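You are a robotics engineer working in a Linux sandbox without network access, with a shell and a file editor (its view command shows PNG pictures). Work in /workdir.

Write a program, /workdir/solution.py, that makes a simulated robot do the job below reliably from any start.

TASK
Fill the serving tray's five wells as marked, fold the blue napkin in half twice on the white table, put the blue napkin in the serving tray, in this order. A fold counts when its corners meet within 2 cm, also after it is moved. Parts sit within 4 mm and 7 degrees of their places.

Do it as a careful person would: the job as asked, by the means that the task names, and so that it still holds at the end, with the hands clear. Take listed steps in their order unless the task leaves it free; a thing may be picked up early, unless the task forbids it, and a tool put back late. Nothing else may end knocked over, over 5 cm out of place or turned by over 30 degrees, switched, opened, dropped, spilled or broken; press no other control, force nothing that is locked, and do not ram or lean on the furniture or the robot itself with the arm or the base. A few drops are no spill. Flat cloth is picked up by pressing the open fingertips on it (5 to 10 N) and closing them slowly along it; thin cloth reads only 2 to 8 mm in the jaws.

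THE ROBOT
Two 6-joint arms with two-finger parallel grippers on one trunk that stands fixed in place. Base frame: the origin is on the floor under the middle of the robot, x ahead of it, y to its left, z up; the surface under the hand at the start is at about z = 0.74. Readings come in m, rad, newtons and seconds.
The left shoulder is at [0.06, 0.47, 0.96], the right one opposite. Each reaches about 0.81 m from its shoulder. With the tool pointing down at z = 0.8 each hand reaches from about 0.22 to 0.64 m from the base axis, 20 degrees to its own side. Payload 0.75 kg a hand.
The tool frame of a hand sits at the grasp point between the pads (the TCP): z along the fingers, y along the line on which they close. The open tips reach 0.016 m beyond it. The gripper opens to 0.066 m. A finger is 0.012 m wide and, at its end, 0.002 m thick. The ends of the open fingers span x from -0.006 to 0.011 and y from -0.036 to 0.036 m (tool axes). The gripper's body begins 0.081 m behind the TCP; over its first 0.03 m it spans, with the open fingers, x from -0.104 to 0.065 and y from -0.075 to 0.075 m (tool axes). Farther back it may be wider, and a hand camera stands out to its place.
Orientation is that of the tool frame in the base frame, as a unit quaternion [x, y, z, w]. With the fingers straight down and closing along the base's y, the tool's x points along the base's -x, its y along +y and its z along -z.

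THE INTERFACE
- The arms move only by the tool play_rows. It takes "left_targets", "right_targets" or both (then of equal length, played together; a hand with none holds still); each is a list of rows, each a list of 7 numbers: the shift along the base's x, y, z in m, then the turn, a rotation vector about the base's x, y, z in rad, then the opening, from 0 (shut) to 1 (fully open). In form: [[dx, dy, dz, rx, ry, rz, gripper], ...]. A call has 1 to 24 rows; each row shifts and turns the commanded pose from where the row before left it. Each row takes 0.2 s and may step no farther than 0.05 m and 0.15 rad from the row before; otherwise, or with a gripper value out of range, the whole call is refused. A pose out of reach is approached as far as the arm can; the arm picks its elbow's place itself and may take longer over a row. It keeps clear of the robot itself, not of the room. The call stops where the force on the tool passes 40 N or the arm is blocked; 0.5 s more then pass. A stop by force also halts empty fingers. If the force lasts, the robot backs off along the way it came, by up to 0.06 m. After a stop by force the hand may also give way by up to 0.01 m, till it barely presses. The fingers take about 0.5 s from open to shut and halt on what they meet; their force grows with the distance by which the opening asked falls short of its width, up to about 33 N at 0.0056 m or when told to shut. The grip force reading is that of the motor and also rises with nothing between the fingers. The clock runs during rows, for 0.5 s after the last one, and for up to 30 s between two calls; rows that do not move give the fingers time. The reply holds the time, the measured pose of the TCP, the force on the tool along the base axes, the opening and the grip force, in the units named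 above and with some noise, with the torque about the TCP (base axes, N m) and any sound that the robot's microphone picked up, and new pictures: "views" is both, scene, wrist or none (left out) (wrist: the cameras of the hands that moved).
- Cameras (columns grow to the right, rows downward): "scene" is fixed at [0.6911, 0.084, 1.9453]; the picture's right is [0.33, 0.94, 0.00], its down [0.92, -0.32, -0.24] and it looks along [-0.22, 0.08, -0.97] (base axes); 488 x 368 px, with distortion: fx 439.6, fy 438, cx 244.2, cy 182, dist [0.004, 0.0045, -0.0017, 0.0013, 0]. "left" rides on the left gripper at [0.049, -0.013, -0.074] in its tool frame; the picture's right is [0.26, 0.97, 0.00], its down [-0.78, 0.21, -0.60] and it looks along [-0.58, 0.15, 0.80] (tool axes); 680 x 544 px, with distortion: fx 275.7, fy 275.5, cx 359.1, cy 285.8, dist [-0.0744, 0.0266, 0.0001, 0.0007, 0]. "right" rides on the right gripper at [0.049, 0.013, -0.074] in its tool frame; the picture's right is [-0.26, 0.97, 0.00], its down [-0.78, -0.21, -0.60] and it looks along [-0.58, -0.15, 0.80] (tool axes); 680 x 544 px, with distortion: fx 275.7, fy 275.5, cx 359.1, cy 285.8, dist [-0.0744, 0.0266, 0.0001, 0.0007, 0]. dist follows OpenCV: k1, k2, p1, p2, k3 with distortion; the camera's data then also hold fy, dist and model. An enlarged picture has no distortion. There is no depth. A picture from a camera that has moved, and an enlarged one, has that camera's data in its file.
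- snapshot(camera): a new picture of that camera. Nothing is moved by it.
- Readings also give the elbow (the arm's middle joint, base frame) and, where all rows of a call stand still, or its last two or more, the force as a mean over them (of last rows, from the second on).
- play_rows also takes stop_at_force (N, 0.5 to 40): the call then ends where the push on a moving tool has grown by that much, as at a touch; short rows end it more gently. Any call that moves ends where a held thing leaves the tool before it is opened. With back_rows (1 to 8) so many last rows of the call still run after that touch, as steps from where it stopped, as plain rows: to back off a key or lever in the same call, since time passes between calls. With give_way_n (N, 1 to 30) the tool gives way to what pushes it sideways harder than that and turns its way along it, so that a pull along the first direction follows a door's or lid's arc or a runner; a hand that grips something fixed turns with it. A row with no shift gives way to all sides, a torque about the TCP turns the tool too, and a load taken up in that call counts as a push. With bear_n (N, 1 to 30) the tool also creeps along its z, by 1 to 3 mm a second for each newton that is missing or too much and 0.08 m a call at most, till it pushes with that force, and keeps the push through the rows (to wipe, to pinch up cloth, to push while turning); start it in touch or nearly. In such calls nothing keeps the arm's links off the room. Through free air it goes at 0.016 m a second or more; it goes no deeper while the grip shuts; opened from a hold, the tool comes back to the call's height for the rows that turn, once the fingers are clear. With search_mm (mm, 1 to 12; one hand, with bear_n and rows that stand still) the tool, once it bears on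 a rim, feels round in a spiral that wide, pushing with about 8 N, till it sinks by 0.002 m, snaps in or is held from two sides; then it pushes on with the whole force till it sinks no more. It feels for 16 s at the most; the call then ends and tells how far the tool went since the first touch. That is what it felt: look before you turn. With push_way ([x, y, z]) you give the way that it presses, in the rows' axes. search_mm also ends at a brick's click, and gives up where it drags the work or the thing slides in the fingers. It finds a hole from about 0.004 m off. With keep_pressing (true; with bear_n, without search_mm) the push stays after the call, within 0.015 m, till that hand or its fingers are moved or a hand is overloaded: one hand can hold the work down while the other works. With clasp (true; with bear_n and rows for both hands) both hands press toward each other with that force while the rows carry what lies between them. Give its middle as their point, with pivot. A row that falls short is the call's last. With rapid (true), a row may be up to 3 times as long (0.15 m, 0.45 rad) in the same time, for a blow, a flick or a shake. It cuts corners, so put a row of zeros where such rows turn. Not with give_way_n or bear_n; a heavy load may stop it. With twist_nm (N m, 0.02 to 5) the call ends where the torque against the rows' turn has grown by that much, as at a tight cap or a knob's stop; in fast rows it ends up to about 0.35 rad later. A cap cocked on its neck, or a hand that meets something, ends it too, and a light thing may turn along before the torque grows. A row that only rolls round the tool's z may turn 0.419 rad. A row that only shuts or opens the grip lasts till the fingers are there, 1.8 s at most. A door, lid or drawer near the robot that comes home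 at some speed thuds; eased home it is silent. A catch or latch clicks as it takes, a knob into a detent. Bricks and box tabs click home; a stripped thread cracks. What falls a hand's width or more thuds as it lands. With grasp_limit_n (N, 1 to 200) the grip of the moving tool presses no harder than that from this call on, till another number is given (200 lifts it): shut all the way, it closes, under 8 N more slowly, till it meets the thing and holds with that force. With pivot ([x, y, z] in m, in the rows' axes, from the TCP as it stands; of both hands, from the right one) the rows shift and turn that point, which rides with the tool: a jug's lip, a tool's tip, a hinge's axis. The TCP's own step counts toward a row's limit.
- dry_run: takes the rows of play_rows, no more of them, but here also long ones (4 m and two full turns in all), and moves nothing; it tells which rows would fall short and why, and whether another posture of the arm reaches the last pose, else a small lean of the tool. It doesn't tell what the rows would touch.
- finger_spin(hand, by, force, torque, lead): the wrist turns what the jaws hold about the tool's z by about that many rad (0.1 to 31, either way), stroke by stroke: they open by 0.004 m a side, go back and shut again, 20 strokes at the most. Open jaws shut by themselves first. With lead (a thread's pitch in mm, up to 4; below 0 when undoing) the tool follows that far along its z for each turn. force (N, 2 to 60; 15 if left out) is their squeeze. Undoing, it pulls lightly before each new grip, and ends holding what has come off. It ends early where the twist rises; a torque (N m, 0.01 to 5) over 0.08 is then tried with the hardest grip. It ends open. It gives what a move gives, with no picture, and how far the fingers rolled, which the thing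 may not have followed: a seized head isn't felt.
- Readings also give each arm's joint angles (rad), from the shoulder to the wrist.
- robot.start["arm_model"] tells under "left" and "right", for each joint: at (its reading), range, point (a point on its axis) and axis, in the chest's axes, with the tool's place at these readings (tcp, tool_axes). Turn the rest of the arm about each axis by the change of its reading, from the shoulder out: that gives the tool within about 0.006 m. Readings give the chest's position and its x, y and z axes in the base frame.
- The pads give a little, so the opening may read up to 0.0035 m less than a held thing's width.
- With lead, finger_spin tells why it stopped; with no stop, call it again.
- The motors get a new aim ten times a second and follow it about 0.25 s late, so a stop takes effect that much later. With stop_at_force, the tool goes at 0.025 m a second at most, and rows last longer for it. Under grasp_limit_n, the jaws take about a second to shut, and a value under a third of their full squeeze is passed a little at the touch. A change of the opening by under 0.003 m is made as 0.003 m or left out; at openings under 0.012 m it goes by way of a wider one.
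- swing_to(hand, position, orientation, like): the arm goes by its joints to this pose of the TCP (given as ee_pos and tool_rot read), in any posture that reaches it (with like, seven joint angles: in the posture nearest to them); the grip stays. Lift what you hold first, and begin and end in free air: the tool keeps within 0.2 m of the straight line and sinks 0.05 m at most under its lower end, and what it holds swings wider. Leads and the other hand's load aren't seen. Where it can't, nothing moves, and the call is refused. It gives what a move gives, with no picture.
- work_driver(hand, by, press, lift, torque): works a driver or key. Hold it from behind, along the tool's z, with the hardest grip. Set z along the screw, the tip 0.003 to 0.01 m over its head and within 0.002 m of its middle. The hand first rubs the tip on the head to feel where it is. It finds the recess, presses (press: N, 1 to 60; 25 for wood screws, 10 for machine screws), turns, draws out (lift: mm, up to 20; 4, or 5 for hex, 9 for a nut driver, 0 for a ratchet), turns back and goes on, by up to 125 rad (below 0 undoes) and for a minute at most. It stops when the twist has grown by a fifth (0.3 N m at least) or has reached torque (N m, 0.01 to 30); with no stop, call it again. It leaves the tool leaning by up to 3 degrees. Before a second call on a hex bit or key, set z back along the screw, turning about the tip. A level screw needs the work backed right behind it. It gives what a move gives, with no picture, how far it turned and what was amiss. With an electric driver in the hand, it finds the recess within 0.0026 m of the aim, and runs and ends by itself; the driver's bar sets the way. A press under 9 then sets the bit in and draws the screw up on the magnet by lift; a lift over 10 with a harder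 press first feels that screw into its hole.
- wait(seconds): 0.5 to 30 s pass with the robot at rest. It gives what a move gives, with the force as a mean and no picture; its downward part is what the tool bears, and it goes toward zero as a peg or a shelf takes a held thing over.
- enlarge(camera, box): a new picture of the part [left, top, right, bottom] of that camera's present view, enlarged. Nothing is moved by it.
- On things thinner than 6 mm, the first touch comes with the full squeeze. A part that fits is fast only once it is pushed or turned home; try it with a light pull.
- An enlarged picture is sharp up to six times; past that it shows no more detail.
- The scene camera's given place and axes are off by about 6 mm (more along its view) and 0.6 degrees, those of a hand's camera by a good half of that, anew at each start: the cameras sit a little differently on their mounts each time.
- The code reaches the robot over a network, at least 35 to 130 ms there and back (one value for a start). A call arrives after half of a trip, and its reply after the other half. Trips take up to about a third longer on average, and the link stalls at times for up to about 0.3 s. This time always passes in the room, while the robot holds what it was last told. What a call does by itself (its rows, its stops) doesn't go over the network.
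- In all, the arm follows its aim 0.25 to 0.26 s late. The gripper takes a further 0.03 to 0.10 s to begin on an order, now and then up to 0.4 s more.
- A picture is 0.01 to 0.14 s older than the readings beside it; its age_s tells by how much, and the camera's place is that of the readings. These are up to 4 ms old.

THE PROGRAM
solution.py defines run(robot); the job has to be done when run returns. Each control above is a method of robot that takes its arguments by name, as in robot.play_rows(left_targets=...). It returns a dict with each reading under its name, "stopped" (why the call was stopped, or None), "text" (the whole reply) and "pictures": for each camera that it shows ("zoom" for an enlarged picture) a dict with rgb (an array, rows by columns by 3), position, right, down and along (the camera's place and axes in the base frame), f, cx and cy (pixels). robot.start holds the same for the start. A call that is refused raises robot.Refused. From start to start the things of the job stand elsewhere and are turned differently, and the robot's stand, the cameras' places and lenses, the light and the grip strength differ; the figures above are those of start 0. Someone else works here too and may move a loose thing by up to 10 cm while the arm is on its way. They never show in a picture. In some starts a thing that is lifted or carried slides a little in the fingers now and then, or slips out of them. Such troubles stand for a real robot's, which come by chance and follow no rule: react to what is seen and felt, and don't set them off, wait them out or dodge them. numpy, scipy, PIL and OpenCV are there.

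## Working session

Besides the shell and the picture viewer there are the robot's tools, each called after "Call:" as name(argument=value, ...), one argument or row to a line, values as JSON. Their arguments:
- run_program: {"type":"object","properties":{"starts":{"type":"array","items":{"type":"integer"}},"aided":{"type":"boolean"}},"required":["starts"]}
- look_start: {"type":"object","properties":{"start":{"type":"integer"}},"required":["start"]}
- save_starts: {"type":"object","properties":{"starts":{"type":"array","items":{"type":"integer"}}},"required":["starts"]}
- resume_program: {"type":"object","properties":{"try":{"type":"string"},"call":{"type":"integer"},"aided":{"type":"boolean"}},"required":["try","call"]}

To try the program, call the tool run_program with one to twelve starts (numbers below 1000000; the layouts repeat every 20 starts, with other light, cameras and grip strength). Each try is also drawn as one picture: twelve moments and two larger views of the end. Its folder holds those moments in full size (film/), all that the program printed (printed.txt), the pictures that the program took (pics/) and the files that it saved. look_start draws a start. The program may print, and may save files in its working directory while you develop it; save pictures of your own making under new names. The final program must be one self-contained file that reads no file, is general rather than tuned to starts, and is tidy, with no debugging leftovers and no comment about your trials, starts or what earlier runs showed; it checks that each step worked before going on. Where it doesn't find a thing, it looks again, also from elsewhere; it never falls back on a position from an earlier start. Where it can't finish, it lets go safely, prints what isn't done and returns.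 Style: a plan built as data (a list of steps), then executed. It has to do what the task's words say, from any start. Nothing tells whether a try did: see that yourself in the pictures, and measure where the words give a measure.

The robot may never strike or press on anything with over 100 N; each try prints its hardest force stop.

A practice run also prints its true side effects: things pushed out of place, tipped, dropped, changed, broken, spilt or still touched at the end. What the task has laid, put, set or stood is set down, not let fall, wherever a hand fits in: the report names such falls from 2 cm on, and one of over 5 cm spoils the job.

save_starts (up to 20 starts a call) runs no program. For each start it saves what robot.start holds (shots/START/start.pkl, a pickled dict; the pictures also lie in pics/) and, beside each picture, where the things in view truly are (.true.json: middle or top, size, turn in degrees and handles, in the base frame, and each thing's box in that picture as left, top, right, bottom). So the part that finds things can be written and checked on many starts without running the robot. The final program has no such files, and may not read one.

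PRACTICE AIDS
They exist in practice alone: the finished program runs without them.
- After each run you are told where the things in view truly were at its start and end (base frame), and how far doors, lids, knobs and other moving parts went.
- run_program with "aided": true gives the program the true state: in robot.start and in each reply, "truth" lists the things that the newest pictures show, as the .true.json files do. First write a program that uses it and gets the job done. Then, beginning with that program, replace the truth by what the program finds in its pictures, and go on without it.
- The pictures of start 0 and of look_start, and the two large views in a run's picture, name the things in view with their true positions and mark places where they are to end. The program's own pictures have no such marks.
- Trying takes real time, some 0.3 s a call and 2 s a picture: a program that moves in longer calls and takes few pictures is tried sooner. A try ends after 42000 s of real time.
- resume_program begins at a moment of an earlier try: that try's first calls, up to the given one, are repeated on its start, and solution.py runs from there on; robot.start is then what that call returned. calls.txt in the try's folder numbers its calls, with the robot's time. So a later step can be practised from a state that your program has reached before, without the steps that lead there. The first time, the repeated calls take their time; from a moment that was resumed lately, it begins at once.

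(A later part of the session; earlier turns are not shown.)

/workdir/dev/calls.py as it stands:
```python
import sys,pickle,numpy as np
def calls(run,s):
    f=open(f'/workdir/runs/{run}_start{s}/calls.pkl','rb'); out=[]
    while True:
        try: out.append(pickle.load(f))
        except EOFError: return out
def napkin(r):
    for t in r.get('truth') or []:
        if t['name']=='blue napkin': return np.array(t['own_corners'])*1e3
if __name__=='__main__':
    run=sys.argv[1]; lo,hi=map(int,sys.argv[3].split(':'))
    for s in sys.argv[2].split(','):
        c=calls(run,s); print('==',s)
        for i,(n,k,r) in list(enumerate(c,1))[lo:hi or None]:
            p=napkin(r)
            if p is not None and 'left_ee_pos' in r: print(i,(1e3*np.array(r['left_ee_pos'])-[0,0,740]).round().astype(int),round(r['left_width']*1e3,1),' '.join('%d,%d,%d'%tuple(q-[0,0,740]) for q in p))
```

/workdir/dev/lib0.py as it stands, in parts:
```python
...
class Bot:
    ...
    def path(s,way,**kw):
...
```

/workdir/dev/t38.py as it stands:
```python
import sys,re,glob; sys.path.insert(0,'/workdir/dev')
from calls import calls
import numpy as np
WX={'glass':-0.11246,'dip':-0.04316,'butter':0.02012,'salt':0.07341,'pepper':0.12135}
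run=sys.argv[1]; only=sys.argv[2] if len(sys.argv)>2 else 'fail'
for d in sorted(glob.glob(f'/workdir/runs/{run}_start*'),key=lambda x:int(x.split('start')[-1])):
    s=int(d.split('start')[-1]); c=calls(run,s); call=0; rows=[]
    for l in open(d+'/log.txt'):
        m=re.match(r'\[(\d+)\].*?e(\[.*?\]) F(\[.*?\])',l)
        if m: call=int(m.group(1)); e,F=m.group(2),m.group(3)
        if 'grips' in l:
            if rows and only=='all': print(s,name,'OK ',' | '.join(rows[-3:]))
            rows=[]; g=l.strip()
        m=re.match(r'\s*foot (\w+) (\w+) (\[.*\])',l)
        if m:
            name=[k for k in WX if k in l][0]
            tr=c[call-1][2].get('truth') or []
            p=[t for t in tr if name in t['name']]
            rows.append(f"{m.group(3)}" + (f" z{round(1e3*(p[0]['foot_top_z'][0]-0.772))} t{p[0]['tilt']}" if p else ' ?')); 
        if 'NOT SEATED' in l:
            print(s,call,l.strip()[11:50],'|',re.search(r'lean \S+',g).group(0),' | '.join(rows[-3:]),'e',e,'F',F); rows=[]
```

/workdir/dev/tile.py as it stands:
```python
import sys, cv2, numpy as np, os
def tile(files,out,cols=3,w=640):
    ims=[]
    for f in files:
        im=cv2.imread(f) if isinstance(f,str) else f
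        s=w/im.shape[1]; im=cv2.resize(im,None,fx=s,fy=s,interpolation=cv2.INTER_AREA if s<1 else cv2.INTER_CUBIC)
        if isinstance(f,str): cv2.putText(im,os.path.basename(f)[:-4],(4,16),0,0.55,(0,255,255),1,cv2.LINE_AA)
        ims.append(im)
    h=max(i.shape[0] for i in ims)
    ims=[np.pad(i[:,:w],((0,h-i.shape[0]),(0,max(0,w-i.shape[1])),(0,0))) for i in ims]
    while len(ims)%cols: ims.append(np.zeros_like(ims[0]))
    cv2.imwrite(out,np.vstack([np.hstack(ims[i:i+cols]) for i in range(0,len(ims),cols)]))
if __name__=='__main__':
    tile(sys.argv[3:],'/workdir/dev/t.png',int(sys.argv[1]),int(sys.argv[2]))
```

```bash
cd /workdir; awk '/STEP stand the salt/{p=1} /STEP stand the juice/{exit} p' runs/036_start3/log.txt | grep -v "bearings\|seated?\|spotted\|tray fit" | cut -c1-150 | head -90
```

```text
STEP stand the salt shaker in its well 29
    grips salt shaker 3.61 lean 38.0 -1.0 [115.6  54.2] room 16 7
[30] t=68.1 (97) | l [520.7 456.  835.4] e[-1.7  0.7 -1.7] F[-1.  0.  3.] w49.0 
    sighted salt shaker 0.78 [-0.8 -0.4] [-2.   1.2 45.8]
[31] t=69.3 (98) | l [521.1 455.8 820.7] e[-1.1  0.9 -1.6] F[-3.  2.  3.] w49.0 
    sighted salt shaker 0.49 [ 0.4 -1.5] [-1.7  2.5 30.4]
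    sighted salt shaker 0.77 [0.6 1.5] [-1.9 -0.5 30.4]
[32] t=70.7 (99) | l [524.5 455.6 793. ] e[ 0.7 -0.9  2.6] F[0. 0. 3.] w49.0 
[33] t=72.2 (101) | l [524.7 455.4 792.8] e[ 0.1 -0.3 -0.3] F[ 2. -1.  4.] w25.5 
    sighted salt shaker 0.31 [2.4 3.5] [-0.6 -4.4  2.8]
[34] t=75.4 (104) | l [686.8 318.5 831.1] e[-6.1  2.3 -5.7] F[-10.   5.   3.] w25.5 
    in hand 0.32 0.32 [0. 0. 0. 0. 0. 0.]
    foot salt shaker [-5.1  2.4 12.3]
[35] t=76.7 (106) | l [692.6 315.7 827.9] e[ 0.4 -0.5 -1.8] F[-12.   5.   2.] w25.5 
    in hand 0.31 0.31 [0. 0. 0. 0. 0. 0.]
    foot salt shaker [ 0.5 -0.5  9. ]
[36] t=77.7 (108) | l [693.3 315.1 824.6] e[ 1.4 -0.9 -0.2] F[-13.   5.   2.] w25.5 
    in hand 0.3 0.3 [0. 0. 0. 0. 0. 0.]
    foot salt shaker [ 1.3 -0.9  6. ]
[37] t=78.7 (109) | l [692.6 315.7 824.9] e[ 0.5 -0.2  2.1] F[-7.  3.  2.] w25.5 
    in hand 0.31 0.31 [0. 0. 0. 0. 0. 0.]
    foot salt shaker [ 0.9 -0.1  6. ]
[38] t=79.7 (111) | l [691.4 316.  821. ] e[-0.5  0.2 -0.8] F[-10.   4.   3.] w25.5 
    in hand 0.32 0.32 [0. 0. 0. 0. 0. 0.]
    foot salt shaker [-0.6 -0.2  2.6]
[39] t=81.0 (113) | l [692.8 315.5 818.7] e[ 0.8 -0.4  2. ] F[-10.   4.   5.] w25.5 
    in hand 0.34 0.34 [0. 0. 0. 0. 0. 0.]
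    foot salt shaker [ 0.9 -0.1 -0.3]
[40] t=82.6 (115) | l [698.  315.1 817.6] e[ 5.7 -0.4 14.4] F[-9.  4. 10.] w25.3 
    in hand 0.09 0.24 [-7.4  7.7  0.   0.   0.   0. ]
    NOT SEATED the salt shaker or the tray has moved
[41] t=83.8 (116) | l [694.6 313.7 835.6] e[ -3.3  -1.2 -12.3] F[ 1. -1. -5.] w25.3 
[43] t=86.7 (120) | l [523.6 456.5 836.5] e[-1.1  0.1 -1.2] F[ 1. -2.  2.] w25.3 
[44] t=88.0 (121) | l [523.4 458.1 804.5] e[-1.2  1.7 -0.2] F[-2.  1.  2.] w25.3 
[45] t=90.0 (123) | l [523.6 457.9 794.7] e[ 0.  -0.3 -9.9] F[-2.  1.  3.] w25.3 
[46] t=91.3 (124) | l [525.1 455.  795. ] e[ 1.4 -3.   0.3] F[ 1.  1. -1.] w47.6 
[47] t=92.7 (124) | l [529.3 452.1 843.8] e[ 4.  -3.2  3.8] F[-0.  1. -6.] w47.6 
[48] t=95.5 (126) | l [ 244.3  555.5 1005.7] e[ 4.3 -4.5  5.9] F[ 1. -1. -5.] w47.6 | r [ 239.6 -499.1 1001.4] e[-0.4  0.9  1.4] F[-0. -1. -4.] w66.0 
[51] t=99.9 (132) | l [563.7 387.5 910.4] e[ 5.3 -4.2  5.5] F[-12.   2.  -1.] w64.4 
[52] t=102.7 (134) | l [547.4 332.2 906.7] e[ 1.6 -0.9  2. ] F[11. -3. -1.] w64.4 
    shakers [(np.float64(0.17175995447993378), 1), (np.float64(0.5657646611982787), 0)]
    grips salt shaker 3.83 lean 33.0 -1.0 [-137.9  -56. ] room 25 9
[53] t=109.1 (138) | l [517.5 450.5 840.9] e[ 3.  -0.9  4.2] F[4. 0. 2.] w49.5 
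    sighted salt shaker 0.54 [-0.5  0.7] [ 4.  -0.7 51.6]
[54] t=110.3 (139) | l [512.8 451.4 823.8] e[-1.5 -0.2  1.8] F[-3. -0.  2.] w49.5 
    sighted salt shaker 0.48 [-0.4 -0.3] [-1.1  0.3 33.6]
    sighted salt shaker 0.74 [-1.4 -1.5] [-0.1  1.5 33.6]
[55] t=111.8 (140) | l [513.  449.8 789.9] e[ 0.  -0.1 -0. ] F[-11.  -1.   2.] w49.5 
[56] t=112.9 (141) | l [514.1 449.8 790.1] e[1.1 0.  0.2] F[-12.  -1.   3.] w25.5 
    sighted salt shaker 0.27 [-0.2 -2.7] [1.2 2.6 0.2]
[57] t=113.7 (142) | l [514.9 449.8 789.6] e[ 2.2  0.1 -0.3] F[1. 1. 2.] w47.6 
[58] t=114.7 (143) | l [520.  450.2 830.6] e[5.3 0.4 1.3] F[-0. -0. -4.] w47.6 
[59] t=119.5 (145) | l [ 244.7  557.7 1006.3] e[ 4.7 -2.3  6.6] F[5. 2. 1.] w47.6 | r [ 239.6 -499.6  999.3] e[-0.4  0.4 -0.7] F[1. 0. 2.] w66.0 
[62] t=123.9 (150) | l [562.6 391.4 912.9] e[ 4.1 -0.2  8.1] F[-8.  1.  0.] w64.4 
[63] t=126.7 (152) | l [548.3 329.3 906.2] e[ 2.7 -3.8  1.5] F[ 9. -1. -1.] w64.4 
    shakers [(np.float64(0.17015593172611151), 1), (np.float64(0.5528272311819289), 0)]
    grips salt shaker 4.34 lean 28.0 -1.0 [124.4  38.4] room 14 7
[64] t=131.1 (156) | l [520.3 454.5 841.2] e[ 4.4 -1.4  4.8] F[ 2. -1.  2.] w47.8 
    sighted salt shaker 0.87 [-1.1 -1.5] [ 4.7 -0.5 51.6]
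[65] t=132.3 (157) | l [513.6 454.3 820.5] e[-1.8 -0.1 -1.4] F[-6.  2.  1.] w47.8 
    sighted salt shaker 0.6 [ 0.  -1.2] [-1.9  1.5 30.9]
    sighted salt shaker 0.83 [-1.   1.8] [-0.9 -1.5 30.9]
[66] t=133.7 (158) | l [516.3 457.7 792.1] e[1.6 1.1 2.3] F[0. 0. 2.] w47.8 
[67] t=134.9 (160) | l [515.3 457.6 791.8] e[-1.  -0.1 -0.3] F[-6.  2.  2.] w25.5 
    sighted salt shaker 0.66 [-0.9  1.1] [ 1.2 -0.3  1.8]
[68] t=138.7 (163) | l [701.4 315.2 839.7] e[ 4.2 -4.5  4.5] F[ 2. -2.  3.] w25.5 
    in hand 0.72 0.73 [-0.1 -0.1  0.   0.   0.   0. ]
    foot salt shaker [ 8.6 -3.7 22.4]
[69] t=139.7 (164) | l [695.9 319.6 833.6] e[ 0.1  0.5 -1.8] F[17. -6. -4.] w25.5 
[70] t=140.9 (165) | l [696.8 318.9 831.7] e[ 0.5 -0.1  3.3] F[ 1. -0.  3.] w25.5 
    in hand 0.73 0.73 [-0.1  0.   0.   0.   0.   0. ]
    foot salt shaker [ 0.7 -0.3 14.1]
[71] t=142.3 (167) | l [693.3 319.1 819.6] e[-2.4  0.3 -3.9] F[-12.   4.   2.] w25.5 
    in hand 0.73 0.73 [-0.1  0.   0.   0.   0.   0. ]
    foot salt shaker [-2.7  0.3  2.2]
[72] t=143.3 (169) | l [696.4 318.6 824. ] e[ 1.  -0.   2.6] F[-5.  2. -1.] w25.5 
    in hand 0.72 0.73 [-0.1  0.   0.   0.   0.   0. ]
    foot salt shaker [0.7 0.1 6.6]
[73] t=144.7 (171) | l [695.6 318.7 814.8] e[-0.   0.1 -0.6] F[-10.   4.   2.] w25.3 
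    in hand 0.74 0.74 [-0.1 -0.1  0.   0.   0.   0. ]
    foot salt shaker [ 0.6  0.3 -2.6]
[74] t=146.3 (173) | l [696.8 318.2 803.8] e[ 1.3 -0.2  1.9] F[-6.  2.  2.] w25.3 
    in hand 0.73 0.73 [-0.1 -0.1  0.   0.   0.   0. ]
    foot salt shaker [  1.4  -0.4 -13.5]
[75] t=147.8 (174) | l [696.8 318.1 803.3] e[ 0.1  0.  -0.6] F[ 1. -0.  2.] w34.5 
[76] t=149.2 (175) | l [699.9 315.4 849.2] e[ 3.2 -2.8  0.5] F[ 3. -2. -5.] w34.5 
STEP stand the pepper shaker in its well 76
    grips pepper shaker 4.3 lean 38.0 -1.0 [106.8  53.5] room 12 6
[77] t=152.1 (178) | l [545.5 366.9 841.9] e[ 3.1 -5.6  5. ] F[-1.  0.  2.] w46.5 
    sighted pepper shaker 0.89 [-1.6 -1.1] [ 3.5 -3.4 51.8]
```

```bash
cd /workdir; grep -n "grips pepper\|^\[" runs/033_start10/log.txt | grep -A12 "grips pepper" | head -16 | cut -c1-140; python3 dev/t38.py 033 | head -40; python3 dev/pic2.py 3 600 036:3:left:31,33,40,67,74 033:10:left:120
```

```text
474:    grips pepper shaker 5.1 lean 43.0 1.0 [ -63.4 -141.6] room 18 5
475:[161] t=312.4 (358) | l [628.2 396.3 879.5] e[2.  2.4 2.1] F[-0.  0. -3.] w43.2 
476:[162] t=316.2 (361) | l [589.  347.5 838.1] e[2.5 1.  4.3] F[ 2. -2.  3.] w46.2 
479:[163] t=317.5 (362) | l [584.2 346.4 817.5] e[-1.3  0.7 -1. ] F[-3.  2.  3.] w46.2 
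483:[164] t=319.0 (363) | l [586.3 345.9 787.3] e[0.9 0.3 0.7] F[-2.  1.  3.] w46.2 
484:[165] t=320.4 (365) | l [585.9 346.  787.1] e[-0.4  0.1 -0.2] F[-0. -0.  3.] w25.5 
487:[166] t=323.9 (369) | l [741.4 462.7 827.3] e[-0.3  4.  -3.5] F[-11.   1.   2.] w25.5 
491:[167] t=325.0 (370) | l [742.4 457.5 829.3] e[ 1.  -0.9 -1.5] F[ 6.  0. -4.] w25.5 
492:[168] t=326.2 (372) | l [742.6 455.9 827.5] e[ 1.4 -1.   3.7] F[-5. -0.  2.] w25.5 
496:[169] t=327.7 (373) | l [741.5 456.3 819.8] e[ 0.1 -0.1  1. ] F[-4.  0.  3.] w25.5 
500:[170] t=329.1 (375) | l [741.7 455.8 811.1] e[ 0.4 -0.1  0.3] F[-4.  1.  2.] w25.5 
504:[171] t=330.8 (378) | l [743.3 455.  804. ] e[ 2.  -0.5  6.7] F[-10.   0.   7.] w25.5 
509:[172] t=331.9 (379) | l [744.3 455.4 828.2] e[ 0.7 -0.9 -5.7] F[ 8. -0. -4.] w25.5 
--
530:    grips pepper shaker 5.41 lean 43.0 1.0 [ -68.8 -141.8] room 22 5
531:[184] t=359.8 (404) | l [590.7 348.1 838.6] e[ 3.  -1.1  4.7] F[ 1. -1.  3.] w47.6 
0 28 the dip pot or the tray has moved | lean 16.0 [0.2 0.9 3.3] z1 t4 | [-1.2 -0.2  1.2] z-2 t4 | [-0.8 -0.3 -1.7] z-4 t4 e [ 1.  -1.5  1.8] F [-3.  1.  8.]
0 58 an arm was stopped on its way (stopped  | lean 0.0  e [ 64.7 -87.7  30.4] F [-3.  1. -0.]
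0 112 the pepper shaker or the tray has moved | lean 16.0  e [4.3 0.9 7.8] F [ 8.  1. -3.]
0 148 the juice glass is caught on the rim | lean 0.0 [0.6 0.1 2.5] z2 t1 | [ 0.9 -0.9 -0.4] z-1 t1 | [ 1.5 -1.5 -4.6] z-5 t2 e [ 0.8 -0.7 10.7] F [-9.  6. 13.]
1 10 the butter pot or the tray has moved | lean 8.0  e [-2.8  1.8 -1. ] F [-9.  3.  2.]
1 34 the butter pot is caught on the rim | lean 8.0 [1.5 1.1 2.7] z0 t2 | [ 0.4 -0.4 -1.1] z-3 t1 | [ 0.6 -0.2 -3.4] z-6 t1 e [ 1.  -0.3 11.9] F [-11.   3.  12.]
1 99 the pepper shaker is caught on the rim | lean 16.0 [-0.9 -0.9  2.2] z2 t1 | [ 1.9 -1.8 -0. ] z0 t1 | [ 4.7 -2.7 -0.3] z0 t0 e [ 4.  -2.4 15. ] F [-15.   7.  13.]
1 132 the pepper shaker is caught on the rim | lean 16.0 [-0.6 -0.   4.6] z6 t1 | [ 1.2 -0.4 -1.5] z0 t1 | [ 2.4 -0.  -2.6] z-2 t3 e [ 1.9 -0.4 12.6] F [-9.  4. 13.]
1 158 the pepper shaker is caught on the rim | lean 43.0 [ 0.4 -0.1  2.8] z2 t6 | [-0.7  0.5 -1.4] z-2 t5 | [ 2.2  1.1 -1.6] z-2 t4 e [ 3.6 -0.3 14. ] F [-9.  4. 15.]
1 184 the pepper shaker is caught on the rim | lean 16.0 [-0.5  0.6  2.9] z2 t1 | [ 2.4 -0.5  1.6] z1 t1 | [ 2.  -0.4 -1.5] z-2 t1 e [ 2.6 -0.8 14.1] F [-18.   9.  13.]
3 10 the butter pot or the tray has moved | lean 22.0  e [ 1.  -0.7 -1. ] F [ 2. -0.  3.]
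3 93 the salt shaker is caught on the rim | lean 38.0 [-0.3 -0.4  6.6] z7 t2 | [ 4.3  0.2 15. ] z16 t1 | [12.6 -0.5 22.7] z23 t2 e [10.2 -0.3 38.2] F [-5.  0.  5.]
6 43 the pepper shaker or the tray has moved | lean 28.0  e [-0.5 -1.2 -0.1] F [ 1. -0.  2.]
7 71 the juice glass is caught on the rim | lean 0.0 [-2.   0.8  1.5] z1 t1 | [ 0.7 -0.8 -2.6] z-3 t0 | [ 1.8 -1.  -5. ] z-5 t0 e [ 1.1 -0.7 10.5] F [-15.   7.   8.]
10 14 the butter pot is caught on the rim | lean 8.0 [-0.6  0.3  5.3] z4 t1 | [2.2 0.8 0.7] z0 t0 | [ 1.9  0.2 -4.4] z-5 t1 e [ 1.6  0.2 10.7] F [-18.  -2.  12.]
10 37 the butter pot is caught on the rim | lean 22.0 [ 0.4 -0.1  2.5] z1 t2 | [2.  0.3 0.6] z-1 t2 | [ 1.9  0.6 -4.5] z-6 t2 e [ 1.7  0.6 10.8] F [-17.  -2.  10.]
10 72 the dip pot or the tray has moved | lean 16.0 [-0.9 -0.5 11.1] z10 t3 | [-0.5 -0.6  5.4] z5 t3 | [-1.1  0.8 -1.9] z-2 t3 e [1.5 4.1 5.1] F [-8.  0.  6.]
10 96 the dip pot is caught on the rim | lean 16.0 [-1.  -0.8  2. ] z1 t2 | [ 0.9  1.3 -1.7] z-2 t1 | [ 1.4  0.2 -4.8] z-5 t1 e [ 1.3  0.3 10.6] F [-13.  -1.  12.]
10 133 the salt shaker is caught on the rim | lean 28.0 [0.1 0.  3.8] z4 t1 | [ 1.8 -1.1  1.9] z2 t1 | [ 2.4  0.  -1.7] z-1 t1 e [ 2.1  0.5 13.3] F [-18.  -2.  12.]
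10 171 the pepper shaker is caught on the rim | lean 43.0 [0.3 0.1 7. ] z7 t1 | [ 0.6 -0.4 -1.7] z-2 t1 | [ 2.2 -0.9 -8.9] z-9 t2 e [ 2.  -0.5  6.7] F [-10.   0.   7.]
10 193 the pepper shaker is caught on the rim | lean 43.0 [0.1 0.1 6.8] z7 t2 | [-0.3 -0.  -2.6] z-2 t2 | [  1.6  -1.1 -10. ] z-10 t2 e [ 1.3 -0.6  5.6] F [-7.  0.  5.]
10 217 the pepper shaker is caught on the rim | lean 43.0 [0.5 0.5 4.2] z5 t0 | [-1.  -1.1 -2.4] z-2 t1 | [ 2.5 -0.4 -8.3] z-8 t1 e [2.4 0.1 6.8] F [-10.   0.   7.]
10 241 the pepper shaker is caught on the rim | lean 43.0 [-0.1  0.2  1.7] z1 t2 | [-0.3 -0.1 -2.4] z-3 t2 | [ 1.9 -0.5 -9. ] z-9 t2 e [1.7 0.  6.5] F [-14.  -1.   7.]
14 53 the pepper shaker is caught on the rim | lean 22.0 [-0.4 -0.4  2.3] z2 t0 | [ 1.4 -1.4 -0.3] z-1 t1 | [ 1.3 -1.  -1.9] z-3 t1 e [ 3.5 -2.  13.5] F [-10.   7.  24.]
14 90 the juice glass or the tray has moved | lean 22.0 [ 1.4 -0.9  5. ] z4 t2 | [ 0.1 -0.7  4.5] z4 t2 | [-1.8  0.8 -0.5] z-2 t2 e [ 5.1  0.6 12.5] F [1. 1. 8.]
```

View /workdir/dev/t.png

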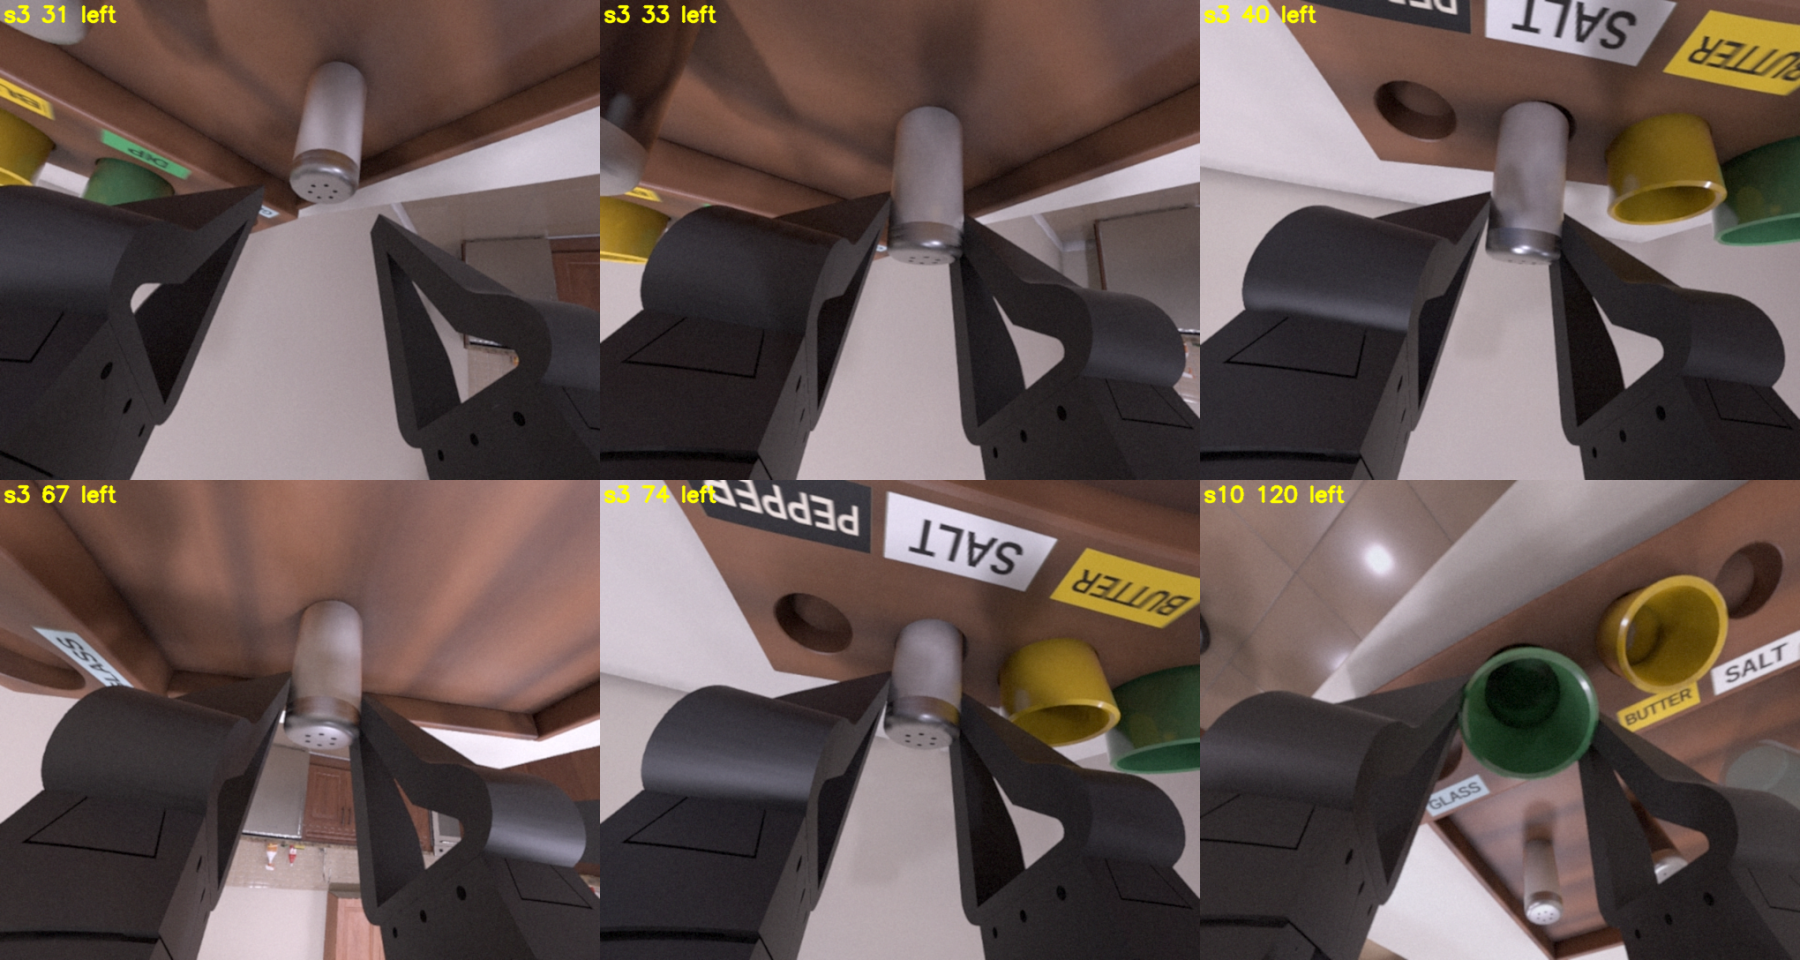

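```bash
cd /workdir; cat dev/calls.py dev/t38.py; python3 - <<'E'
import sys; sys.path.insert(0,'dev')
from calls import calls
c=calls('036','3')
import json
for t in c[39][2]['truth']: print(t)
E
```

```text
import sys,pickle,numpy as np
def calls(run,s):
    f=open(f'/workdir/runs/{run}_start{s}/calls.pkl','rb'); out=[]
    while True:
        try: out.append(pickle.load(f))
        except EOFError: return out
def napkin(r):
    for t in r.get('truth') or []:
        if t['name']=='blue napkin': return np.array(t['own_corners'])*1e3
if __name__=='__main__':
    run=sys.argv[1]; lo,hi=map(int,sys.argv[3].split(':'))
    for s in sys.argv[2].split(','):
        c=calls(run,s); print('==',s)
        for i,(n,k,r) in list(enumerate(c,1))[lo:hi or None]:
            p=napkin(r)
            if p is not None and 'left_ee_pos' in r: print(i,(1e3*np.array(r['left_ee_pos'])-[0,0,740]).round().astype(int),round(r['left_width']*1e3,1),' '.join('%d,%d,%d'%tuple(q-[0,0,740]) for q in p))
import sys,re,glob; sys.path.insert(0,'/workdir/dev')
from calls import calls
import numpy as np
WX={'glass':-0.11246,'dip':-0.04316,'butter':0.02012,'salt':0.07341,'pepper':0.12135}
run=sys.argv[1]; only=sys.argv[2] if len(sys.argv)>2 else 'fail'
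for d in sorted(glob.glob(f'/workdir/runs/{run}_start*'),key=lambda x:int(x.split('start')[-1])):
    s=int(d.split('start')[-1]); c=calls(run,s); call=0; rows=[]
    for l in open(d+'/log.txt'):
        m=re.match(r'\[(\d+)\].*?e(\[.*?\]) F(\[.*?\])',l)
        if m: call=int(m.group(1)); e,F=m.group(2),m.group(3)
        if 'grips' in l:
            if rows and only=='all': print(s,name,'OK ',' | '.join(rows[-3:]))
            rows=[]; g=l.strip()
        m=re.match(r'\s*foot (\w+) (\w+) (\[.*\])',l)
        if m:
            name=[k for k in WX if k in l][0]
            tr=c[call-1][2].get('truth') or []
            p=[t for t in tr if name in t['name']]
            rows.append(f"{m.group(3)}" + (f" z{round(1e3*(p[0]['foot_top_z'][0]-0.772))} t{p[0]['tilt']}" if p else ' ?')); 
        if 'NOT SEATED' in l:
            print(s,call,l.strip()[11:50],'|',re.search(r'lean \S+',g).group(0),' | '.join(rows[-3:]),'e',e,'F',F); rows=[]
{'name': 'serving tray', 'centre': [0.558, 0.372, 0.756], 'size': [0.3, 0.33, 0.032], 'yaw': -77.0, 'tilt': 0, 'foot_top_z': [0.74, 0.772]}
{'name': 'juice glass', 'centre': [0.567, 0.287, 0.786], 'size': [0.056, 0.055, 0.08], 'yaw': -77.0, 'tilt': 0, 'foot_top_z': [0.746, 0.826]}
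{'name': 'green dip pot', 'centre': [0.674, 0.442, 0.781], 'size': [0.05, 0.049, 0.046], 'yaw': 54.0, 'tilt': 0, 'foot_top_z': [0.758, 0.804]}
{'name': 'yellow butter pot', 'centre': [0.686, 0.38, 0.779], 'size': [0.043, 0.042, 0.042], 'yaw': 44.0, 'tilt': 0, 'foot_top_z': [0.758, 0.8]}
{'name': 'white salt shaker', 'centre': [0.698, 0.325, 0.799], 'size': [0.027, 0.027, 0.055], 'yaw': -105.0, 'tilt': 6, 'foot_top_z': [0.77, 0.828]}
{'name': 'black pepper shaker', 'centre': [0.546, 0.38, 0.773], 'size': [0.027, 0.027, 0.055], 'yaw': -77.0, 'tilt': 0, 'foot_top_z': [0.746, 0.801]}
{'name': 'blue napkin', 'centre': [0.495, -0.02, 0.74], 'corners': [[0.672, 0.161, 0.741], [0.311, 0.169, 0.741], [0.309, -0.194, 0.741], [0.67, -0.203, 0.741]], 'top_z': 0.742, 'own_corners': [[0.311, 0.169, 0.741], [0.309, -0.194, 0.741], [0.67, -0.203, 0.741], [0.672, 0.161, 0.741]], 'lies_open': 1.0}
{'name': 'white table', 'top': [0.57, 0.13, 0.74], 'size': [0.9, 0.61], 'yaw': -90.0}
{'name': 'serving tray', 'top': [0.517, 0.363, 0.746], 'size': [0.282, 0.23], 'yaw': -77.0}
{'name': 'yellow screw cap', 'centre': [0.33, -0.493, 0.757], 'size': [0.029, 0.029, 0.034], 'yaw': 0.0, 'tilt': 0, 'foot_top_z': [0.74, 0.774]}
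{'name': 'blue screw cap', 'centre': [0.33, -0.558, 0.757], 'size': [0.029, 0.029, 0.034], 'yaw': 0.0, 'tilt': 0, 'foot_top_z': [0.74, 0.774]}
{'name': 'red screw cap', 'centre': [0.33, -0.428, 0.757], 'size': [0.029, 0.029, 0.034], 'yaw': 0.0, 'tilt': 0, 'foot_top_z': [0.74, 0.774]}
{'name': 'green screw cap', 'centre': [0.33, -0.623, 0.757], 'size': [0.029, 0.029, 0.034], 'yaw': 0.0, 'tilt': 0, 'foot_top_z': [0.74, 0.774]}
{'name': 'white dripper', 'centre': [0.405, -0.501, 0.76], 'size': [0.019, 0.019, 0.024], 'yaw': 0.0, 'tilt': 0, 'foot_top_z': [0.748, 0.772]}
{'name': 'white dripper', 'centre': [0.405, -0.549, 0.76], 'size': [0.019, 0.019, 0.024], 'yaw': 0.0, 'tilt': 0, 'foot_top_z': [0.748, 0.772]}
{'name': 'white dripper', 'centre': [0.405, -0.453, 0.76], 'size': [0.019, 0.019, 0.024], 'yaw': 0.0, 'tilt': 0, 'foot_top_z': [0.748, 0.772]}
```

```bash
cd /workdir; cat > dev/t40.py <<'E'
"""Slides of held parts: the part's centre in the reading's tool frame over each hold."""
import sys,re,glob; sys.path.insert(0,'/workdir/dev')
from calls import calls
import numpy as np
from scipy.spatial.transform import Rotation as R
np.set_printoptions(precision=1,suppress=True)
n=0
for run in sys.argv[1].split(','):
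  for d in sorted(glob.glob(f'/workdir/runs/{run}_start*'),key=lambda x:int(x.split('start')[-1])):
    s=int(d.split('start')[-1]); c=calls(run,s); hold=[]; 
    for i,(name,k,r) in enumerate(c,1):
        if 'left_width' not in r: continue
        held=r['left_width']>0.02 and r['left_grasp_force']>8
        if held:
            p=np.array(r['left_ee_pos']); A=R.from_quat(r['left_tool_rot']).as_matrix()
            ts=[t for t in r.get('truth') or [] if any(w in t['name'] for w in ('glass','pot','shaker'))]
            if ts:
                t=min(ts,key=lambda t:np.linalg.norm(t['centre']-p)); 
                if np.linalg.norm(t['centre']-p)<0.06: hold.append((i,t['name'],1e3*(t['centre']-p)@A,t['tilt'],r['left_width']*1e3,r['left_grasp_force'],t['foot_top_z'][0]))
        elif hold:
            n+=1
            if len(hold)>1 and (hold[1][3]>3 or np.linalg.norm((hold[1][2]-hold[0][2])[[0,2]])>4.5): print(run,s,hold[0][1],' | '.join(f'{h[0]} {h[2]} t{h[3]} w{h[4]:.1f}' for h in hold[:3]))
            hold=[]
        if r.get('stopped') and 'left the tool' in r['stopped']: print(run,s,i,'LEFT',[ (t['name'],t['centre'],t['tilt'],t['yaw']) for t in r.get('truth') or [] if t.get('tilt',0)>5])
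print(n)
E
python3 dev/t40.py 033,036; ls runs | sed 's/_start.*//' | sort -u | tr '\n' ' '
```

```text
033 0 58 LEFT [('white salt shaker', [0.586, 0.295, 0.76], 90, 91.0)]
033 1 black pepper shaker 148 [-5.2 -3.   9.7] t8 w25.4 | 149 [-9.6  0.1  9.4] t68 w25.4 | 150 [-8.2 -3.  10.2] t8 w25.2
033 3 yellow butter pot 9 [-4.1 -0.7 14. ] t0 w39.6 | 10 [-5.  -0.3 18.9] t12 w39.8 | 11 [-5.5 -0.1 19.5] t12 w39.8
033 3 white salt shaker 85 [-0.1 -0.9 12.6] t2 w26.5 | 86 [-8.4  0.8  8.8] t1 w26.5 | 87 [-7.9  0.5  8.6] t0 w26.2
033 3 black pepper shaker 125 [ 9.7  6.8 14.5] t1 w26.0 | 126 [14.4  3.7 14.4] t1 w26.0 | 127 [14.6  3.2 14.6] t1 w26.0
033 6 black pepper shaker 42 [-1.7  3.5 11.8] t1 w26.4 | 43 [-3.3  0.4  7.1] t6 w25.5 | 44 [-3.2 -0.1  7.9] t5 w25.5
033 10 black pepper shaker 234 [-8.9  9.2  2.8] t0 w25.5 | 235 [-4.9 10.   5.5] t1 w25.5 | 236 [-5.1  9.4  5.9] t2 w25.5
036 0 148 LEFT []
036 0 156 LEFT []
036 3 white salt shaker 33 [10.5  4.5 15.2] t0 w25.5 | 34 [16.1  5.  16.1] t1 w25.5 | 35 [15.9  5.  15.8] t0 w25.5
036 3 black pepper shaker 80 [ 9.9  7.  16.4] t0 w26.0 | 81 [15.7  4.  15.5] t1 w26.0 | 82 [15.4  3.3 16.1] t0 w26.0
036 3 black pepper shaker 146 [9.2 2.8 9.5] t0 w25.5 | 147 [14.6  0.5 10.5] t0 w25.5 | 148 [14.8  0.3 10.5] t0 w25.5
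036 6 134 LEFT []
036 10 green dip pot 21 [-8.1  4.6 14.9] t0 w46.9 | 22 [-8.1  4.5 10.3] t3 w46.2 | 23 [-8.8  4.2 10.6] t4 w46.2
036 10 black pepper shaker 55 [13.  -3.7 10.7] t9 w25.8 | 56 [ 8.4 -3.8 12.9] t9 w25.8 | 57 [ 8.1 -3.6 12.6] t12 w25.8
036 17 63 LEFT [('white salt shaker', [0.495, 0.277, 0.759], 90, -50.0)]
168
002 003 004 005 006 007 008 009 010 011 012 013 014 015 016 017 018 019 020 021 022 023 024 025 026 027 028 029 030 031 032 033 034 035 036 
```

```bash
cd /workdir; for s in 0 1 4 10 17; do echo "== $s"; grep -B7 "NOT SEATED.*moved" runs/036_start$s/log.txt | cut -c1-150; done; python3 dev/t38.py 036
```

```text
== 0
    bearings left 69 1.0 0.3 [ 0.3 -0.1  0.1  0.3  0.   0.2] [ 0.1 -0.   0. ]
    in hand 0.47 0.58 [  0.7   0.7   2.8 -51.3  47.5   2.8]
    foot juice glass [ 0.8  0.2 -7.1]
[66] t=141.8 (184) | l [418.2 219.8 829.4] e[-4.6 -4.1 -7.6] F[-0.  2.  8.] w52.8 the left tool went since the first touch: [-0.0046, -0.0039, -0.0077
    SEARCH stopped in row 3 (left hand): it sank and bears again, or is held from two sides; the commanded pose is now the measured one
    bearings left 67 0.91 2.2 [ 2.3  2.4 -0.1  0.8 -0.3  1.6] [1.  1.  0.2]
    in hand 0.44 0.59 [   1.2    1.4    0.7 -152.2  139.1    1.5]
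    NOT SEATED the juice glass or the tray has moved
== 1
    bearings left 172 0.92 1.0 [-1.1  0.2  0.2 -0.2 -2.2  0.6] [-0.4  0.1  0.1]
    in hand 0.77 0.78 [  0.5  -0.4  -0.8  -8.9 -12.1   0.1]
    foot butter pot [ 0.8 -0.4 -4.1]
[15] t=40.1 (63) | l [626.9 348.1 800.8] e[-5.1  2.6 -6.3] F[-1.  1.  8.] w39.6 the left tool went since the first touch: [-0.0048, 0.0028, -0.0067] s
    SEARCH stopped in row 3 (left hand): it sank and bears again, or is held from two sides; the commanded pose is now the measured one
    bearings left 160 0.95 1.6 [-1.9  0.5 -0.2 -1.  -2.9  1.2] [-0.8  0.2  0.2]
    in hand 0.45 0.8 [  -2.3    1.7    1.  -134.3 -188.3   -1.5]
    NOT SEATED the butter pot or the tray has moved
--
    bearings left 96 0.61 0.7 [-0.3  0.2 -0.3  0.6  1.9 -0.2] [-0.1  0.1 -0. ]
    in hand 0.65 0.66 [-0.1  0.1 -0.1  7.8 11.2 -1.3]
    foot juice glass [ 2.4  0.  -4.7]
[90] t=199.9 (241) | l [661.8 480.2 830.7] e[ 6.   0.9 -4.4] F[-3.  1.  8.] w52.8 the left tool went since the first touch: [0.0057, 0.0009, -0.0046] 
    SEARCH None
    bearings left 50 0.32 3.1 [-2.7  1.7  1.6 -0.7  5.4  1.1] [-1.2  0.7  0.1]
    bearings left 85 0.51 3.8 [-11.2  -0.1  -0.6   1.9   1.4  32.5] [-10.3  -0.1  10. ]
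    NOT SEATED the juice glass or the tray has moved
== 4
    bearings left 72 0.81 0.2 [-0.1  0.  -0.1  0.1  0.3 -0.5] [-0.   0.  -0.1]
    in hand 0.75 0.88 [ 0.2 -0.3  0.   0.   0.   0. ]
    foot pepper shaker [ 1.9 -1.3 -2. ]
[53] t=104.5 (139) | l [590.7 230.1 799. ] e[ -1.4  -0.5 -12.4] F[-4.  2.  7.] w25.5 the left tool went since the first touch: [-0.0013, -0.0004, -0.0
    SEARCH stopped in row 3 (left hand): it sank and bears again, or is held from two sides; the commanded pose is now the measured one
    bearings left 72 0.8 0.2 [-0.1  0.  -0.1  0.5  0.3 -0.4] [-0.1  0.  -0.1]
    in hand 0.52 0.77 [-7.5 -3.   0.   0.   0.   0. ]
    NOT SEATED the pepper shaker or the tray has moved
== 10
[54] t=109.3 (143) | l [581.4 346.6 788.2] e[-1.3  0.2 -1.3] F[-0.  0.  3.] w48.3 
[55] t=111.0 (145) | l [582.3 347.3 788.8] e[0.9 0.7 0.7] F[-0. -0.  2.] w25.8 
    bearings left 34 1.0 1.0 [-0.2  0.5 -0.7  2.   1.3  0.3] [-0.   0.2  0. ]
    sighted pepper shaker 0.33 [-2.5 -5. ] [ 1.2  6.7 -1.5]
[56] t=114.3 (149) | l [746.8 464.7 832.6] e[0.9 3.6 0.6] F[ 2. -0.  3.] w25.8 
    bearings left 59 0.87 0.8 [ 0.6 -1.   0.3  0.1  0.2 -1.2] [ 0.2 -0.4 -0.2]
    in hand 0.33 0.6 [-8.4 -6.   0.   0.   0.   0. ]
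    NOT SEATED the pepper shaker or the tray has moved
== 17
[14] t=34.0 (51) | l [458.5 405.7 803.8] e[-0.7  0.3  0.3] F[ 2. -0.  2.] w39.2 
    bearings left 182 0.92 0.4 [ 0.   0.1 -0.1 -0.3  1.3 -0.3] [ 0.  0. -0.]
    in hand 0.87 0.87 [0. 0. 0. 0. 0. 0.]
    foot butter pot [-0.8  0.4 -1.6]
[15] t=35.7 (54) | l [463.  407.1 794.1] e[ 3.  -0.3  4.2] F[-4.  1. 10.] w39.2 
    bearings left 157 0.88 0.7 [ 0.6 -0.4 -0.1  0.8 -0.4  2. ] [ 0.2 -0.2  0.3]
    in hand 0.37 0.86 [  3.   -0.3   1.1  25.1 227.4 -33.7]
    NOT SEATED the butter pot or the tray has moved
0 66 the juice glass or the tray has moved | lean 0.0 [-0.6 -0.5  5.9] z5 t1 | [-1.1  0.  -1.9] z-3 t2 | [ 0.8  0.2 -7.1] z-8 t3 e [-4.6 -4.1 -7.6] F [-0.  2.  8.]
1 15 the butter pot or the tray has moved | lean 8.0 [0.3 0.4 6.2] z5 t0 | [-0.2 -1.6 -1.4] z-3 t0 | [ 0.8 -0.4 -4.1] z-5 t0 e [-5.1  2.6 -6.3] F [-1.  1.  8.]
1 90 the juice glass or the tray has moved | lean 22.0 [-0.1 -0.1  5.7] z5 t2 | [1.8 0.3 0.1] z0 t1 | [ 2.4  0.  -4.7] z-5 t2 e [ 6.   0.9 -4.4] F [-3.  1.  8.]
3 40 the salt shaker or the tray has moved | lean 38.0 [ 0.9 -0.1  6. ] z6 t0 | [-0.6 -0.2  2.6] z2 t0 | [ 0.9 -0.1 -0.3] z0 t0 e [ 5.7 -0.4 14.4] F [-9.  4. 10.]
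3 86 the pepper shaker or the tray has moved | lean 38.0 [ 0.3 -0.6 14.6] z14 t0 | [-0.2 -0.   6.3] z6 t1 | [-1.   0.6 -0.3] z0 t1 e [3.1 0.4 2.1] F [2. 0. 2.]
3 147 the pepper shaker or the tray has moved | lean 38.0  e [ 3.6 -0.4  4.2] F [ 2. -1.  3.]
4 53 the pepper shaker or the tray has moved | lean 16.0 [-0.5 -0.3  3.4] z4 t0 | [ 0.2 -0.5 -0.7] z-1 t0 | [ 1.9 -1.3 -2. ] z-2 t1 e [ -1.4  -0.5 -12.4] F [-4.  2.  7.]
10 56 the pepper shaker or the tray has moved | lean 43.0  e [0.9 3.6 0.6] F [ 2. -0.  3.]
17 15 the butter pot or the tray has moved | lean 28.0 [ 1.  -1.   5.8] z4 t2 | [ 0.  -0.2  4.3] z3 t2 | [-0.8  0.4 -1.6] z-4 t3 e [ 3.  -0.3  4.2] F [-4.  1. 10.]
17 63 an arm was stopped on its way (stopped  | lean 8.0  e [  79.4 -129.2   34.9] F [-4.  1. -1.]
```

```bash
cd /workdir; for s in 0 7 19 1 4 9 14 18 3; do echo "== $s"; awk '/STEP lay the napkin/{p=1} p' runs/036_start$s/log.txt | grep "SPREAD\|closed\|pressed\|^\[.*w[0-9]\.[0-9] \|stack" | grep -v "NAPKIN\| | r " | cut -c1-190 | head -9; done
```

```text
== 0
SPREAD before carry 16 [[-10, 11, 2], [-1, -2, 1], [1, 2, 1], [4, 12, 2]] at [551, -84] top 0.763 0.27
    stack [450, -25] [189, 185] 13.717359193176334
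    pressed left [-1.7  0.4  3.5] [ 0.2  0.2 -0. ]
[189] t=377.7 (723) | l [444.1  21.6 760.6] e[2.6 4.2 1.1] F[-10.  12.   7.] w9.5 
    closed left [ 3.5 -4.   4.6] WIDTH 9.5
[190] t=380.7 (732) | l [531.5  93.8 818.3] e[-3.6 -6.   0.2] F[11. -9. -3.] w9.1 
SPREAD towing 30 [[22, -4, 1], [1, 2, 1], [-1, -2, 1], [-7, -11, 2]] at [549, -65] top 0.817 0.24
[191] t=383.6 (740) | l [609.3 181.5 820.3] e[-1.2 -6.4  2.1] F[ 5. -4.  0.] w9.1 
SPREAD towing 35 [[26, -1, 1], [2, 2, 1], [-2, -2, 1], [-8, -11, 2]] at [620, 22] top 0.821 0.24
== 7
SPREAD before carry 14 [[-11, 1, 1], [0, -1, 1], [0, 1, 1], [3, 4, 2]] at [538, -63] top 0.768 0.27
    stack [443, 13] [191, 185] 7.565336090759562
    pressed left [-0.2  0.7  4.1] [ 0.   0.3 -0.1]
[152] t=318.7 (612) | l [445.2  63.5 760.9] e[4.9 8.5 0.8] F[-8. 11.  7.] w2.4 
    closed left [5.8 0.4 4.9] WIDTH 2.4
[153] t=321.7 (622) | l [420.3 155.  836.3] e[-3.1 -8.8  1.9] F[ 9. -8. -4.] w2.4 
SPREAD towing 28 [[16, 19, 1], [0, 1, 1], [0, -1, 1], [-2, -2, 2]] at [510, 48] top 0.844 0.19
[154] t=324.8 (633) | l [408.9 278.6 869.3] e[-1.  -4.9  2. ] F[ 7. -6. -3.] w2.4 
SPREAD towing 37 [[22, 24, 5], [1, 1, 1], [-1, -1, 1], [-7, 0, 2]] at [480, 168] top 0.877 0.17
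== 19
SPREAD before carry 17 [[-1, 4, 3], [1, -2, 1], [-1, 2, 2], [11, 11, 3]] at [555, -79] top 0.78 0.27
    stack [463, -1] [186, 187] 4.0856210860156965
    pressed left [-2.   2.1  3.6] [ 0.2  0.2 -0.5]
[140] t=275.1 (525) | l [463.6  56.3 760. ] e[1.2 3.6 0.5] F[-10.  12.   7.] w4.3 
    closed left [-0.9  5.6  4.1] WIDTH 4.3
[141] t=278.1 (537) | l [513.8 131.6 820.5] e[-0.7 -6.8  2.8] F[ 14. -10.  -2.] w2.7 
SPREAD towing 31 [[15, 4, 1], [0, 2, 1], [0, -2, 2], [-13, -9, 2]] at [566, -3] top 0.832 0.21
[142] t=280.5 (544) | l [566.  218.1 820.7] e[-0.6 -4.5  3. ] F[-15.   6.   1.] w2.7 
SPREAD towing 33 [[18, 3, 1], [0, 2, 1], [0, -2, 2], [-14, -7, 2]] at [597, 76] top 0.833 0.21
== 1
SPREAD before carry 16 [[-4, 12, 3], [0, -3, 1], [0, 3, 2], [5, 13, 2]] at [553, -61] top 0.762 0.26
    stack [450, -2] [187, 184] 12.528810654945735
    pressed left [-1.4  2.3  3.6] [ 0.4  0.4 -0.1]
[191] t=392.3 (635) | l [448.7  47.7 760. ] e[6.7 6.9 0.3] F[-7.  8.  7.] w8.8 
    closed left [7.  0.3 4. ] WIDTH 8.8
[192] t=395.2 (646) | l [436.5 128.7 820.6] e[-1.7 -9.1  2.7] F[  9. -10.  -4.] w8.4 
SPREAD towing 16 [[7, -9, 3], [-1, 3, 1], [1, -3, 2], [-3, -13, 2]] at [530, 10] top 0.82 0.21
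[193] t=398.1 (654) | l [439.4 243.9 822.4] e[-1.4 -3.9  4.5] F[ 7. -6. -3.] w8.4 
SPREAD towing 17 [[5, -9, 3], [0, 3, 1], [0, -3, 2], [-5, -13, 2]] at [516, 116] top 0.819 0.21
== 4
SPREAD before carry 16 [[-6, 6, 2], [0, -3, 1], [0, 3, 2], [7, 12, 2]] at [549, -58] top 0.772 0.26
    stack [451, 10] [185, 186] 8.880646109796428
    pressed left [-1.5  1.7  1.5] [0.4 0.5 0.1]
[164] t=315.4 (566) | l [448.3  59.4 758.3] e[2.9 5.1 0.7] F[-8. 11.  7.] w8.4 
    closed left [ 2.6 -2.2  2.3] WIDTH 8.4
[165] t=318.3 (575) | l [420.2 138.  820.5] e[-3.2 -8.4  2.8] F[  8. -10.  -4.] w2.5 
SPREAD towing 16 [[6, 1, 3], [-1, 2, 1], [1, -2, 2], [-2, -13, 2]] at [529, 43] top 0.831 0.21
[166] t=320.9 (584) | l [409.7 236.4 819.1] e[-1.4 -5.8  1.4] F[ 7. -7. -3.] w2.5 
SPREAD towing 17 [[7, 0, 3], [0, 3, 1], [0, -3, 2], [-4, -13, 2]] at [506, 122] top 0.83 0.22
== 9
SPREAD before carry 13 [[-4, 5, 3], [0, -1, 1], [0, 1, 2], [7, 10, 2]] at [559, -70] top 0.778 0.26
    stack [462, 1] [190, 186] 8.240712026079596
    pressed left [-1.1  1.4  2.8] [ 0.4  0.2 -0.2]
[141] t=263.6 (507) | l [463.5  46.5 759.5] e[4.5 1.9 0.6] F[-9. 11.  7.] w9.9 
    closed left [ 4.7 -5.9  3.5] WIDTH 9.9
[142] t=266.8 (518) | l [415.9 122.4 820.2] e[-1.5 -6.2  2.2] F[ 8. -9. -3.] w9.6 
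SPREAD towing 14 [[5, -2, 3], [0, 1, 1], [0, -1, 2], [-4, -12, 2]] at [537, 23] top 0.816 0.23
[143] t=269.3 (526) | l [384.8 216.9 820.3] e[-1.7 -4.   2.3] F[ 7. -6. -4.] w9.6 
SPREAD towing 14 [[5, -2, 3], [0, 2, 1], [0, -2, 2], [-5, -12, 2]] at [499, 104] top 0.817 0.23
== 14
SPREAD before carry 14 [[-7, 2, 1], [-1, -2, 1], [1, 2, 1], [6, 3, 3]] at [540, -86] top 0.765 0.27
    stack [445, -9] [186, 189] 5.15855501216549
    pressed left [-0.9  0.7  3.7] [ 0.1 -0.1 -0.1]
    closed left [0.1 6.2 4.3] WIDTH 10.7
[153] t=300.8 (580) | l [484.3 139.9 845.1] e[-2.1 -7.4  3.6] F[12. -9. -1.] w3.2 
SPREAD towing 14 [[6, -5, 1], [2, 2, 1], [-2, -2, 1], [-8, -2, 2]] at [544, 22] top 0.847 0.18
[154] t=303.8 (591) | l [514.9 246.8 870.1] e[-1.8 -6.1  2.7] F[12. -7. -2.] w3.2 
SPREAD towing 14 [[9, -4, 1], [2, 2, 1], [-2, -2, 1], [-6, -4, 2]] at [587, 149] top 0.872 0.16
[155] t=306.7 (606) | l [505.1 358.4 820.2] e[-1.4 -5.7  2.3] F[10. -3. -4.] w3.2 
== 18
SPREAD before carry 15 [[-13, -2, 1], [-1, -1, 1], [1, 1, 1], [0, -1, 2]] at [554, -76] top 0.767 0.27
    stack [465, 7] [190, 185] 4.2891675534712475
    pressed left [-2.1  0.8  2.7] [0.5 0.3 0.3]
    closed left [2.2 5.1 3.7] WIDTH 10.8
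[153] t=283.4 (555) | l [426.8 130.8 819.8] e[-2.7 -6.   2. ] F[ 7. -8. -3.] w9.7 
SPREAD towing 16 [[14, 3, 1], [1, 2, 1], [-1, -2, 1], [1, -1, 2]] at [531, 20] top 0.818 0.22
[154] t=285.8 (562) | l [410.7 229.3 819.1] e[-3.1 -4.3  1.2] F[ 6. -6. -4.] w9.7 
SPREAD towing 15 [[14, 2, 1], [1, 2, 1], [-1, -2, 1], [0, -1, 2]] at [502, 104] top 0.817 0.22
SPREAD towing 18 [[17, 1, 1], [2, 1, 1], [-2, -1, 1], [4, 4, 2]] at [486, 154] top 0.819 0.24
== 3
SPREAD before carry 12 [[-4, 4, 2], [0, -2, 1], [0, 2, 2], [8, 5, 3]] at [551, -87] top 0.766 0.27
    stack [459, -7] [189, 183] 7.022793674417939
    pressed left [-3.7  3.3  3.3] [ 0.7  0.7 -0.2]
    closed left [ 2.9 -3.4  3.9] WIDTH 11.0
[250] t=477.0 (687) | l [524.6 113.7 821.1] e[-2.5 -7.7  3.2] F[-10.   7.   0.] w2.5 
SPREAD towing 14 [[4, -11, 2], [-1, 3, 1], [1, -3, 2], [-6, -5, 2]] at [562, -32] top 0.823 0.21
[251] t=479.9 (695) | l [573.2 220.2 820.6] e[-1.1 -4.   2.8] F[ 7. -4. -4.] w2.5 
SPREAD towing 14 [[6, -10, 2], [-1, 3, 1], [1, -3, 2], [-5, -6, 2]] at [626, 79] top 0.822 0.21
[252] t=482.3 (704) | l [545.3 320.4 846.6] e[-1.5 -6.8  2.1] F[12. -3. -3.] w2.5 
```

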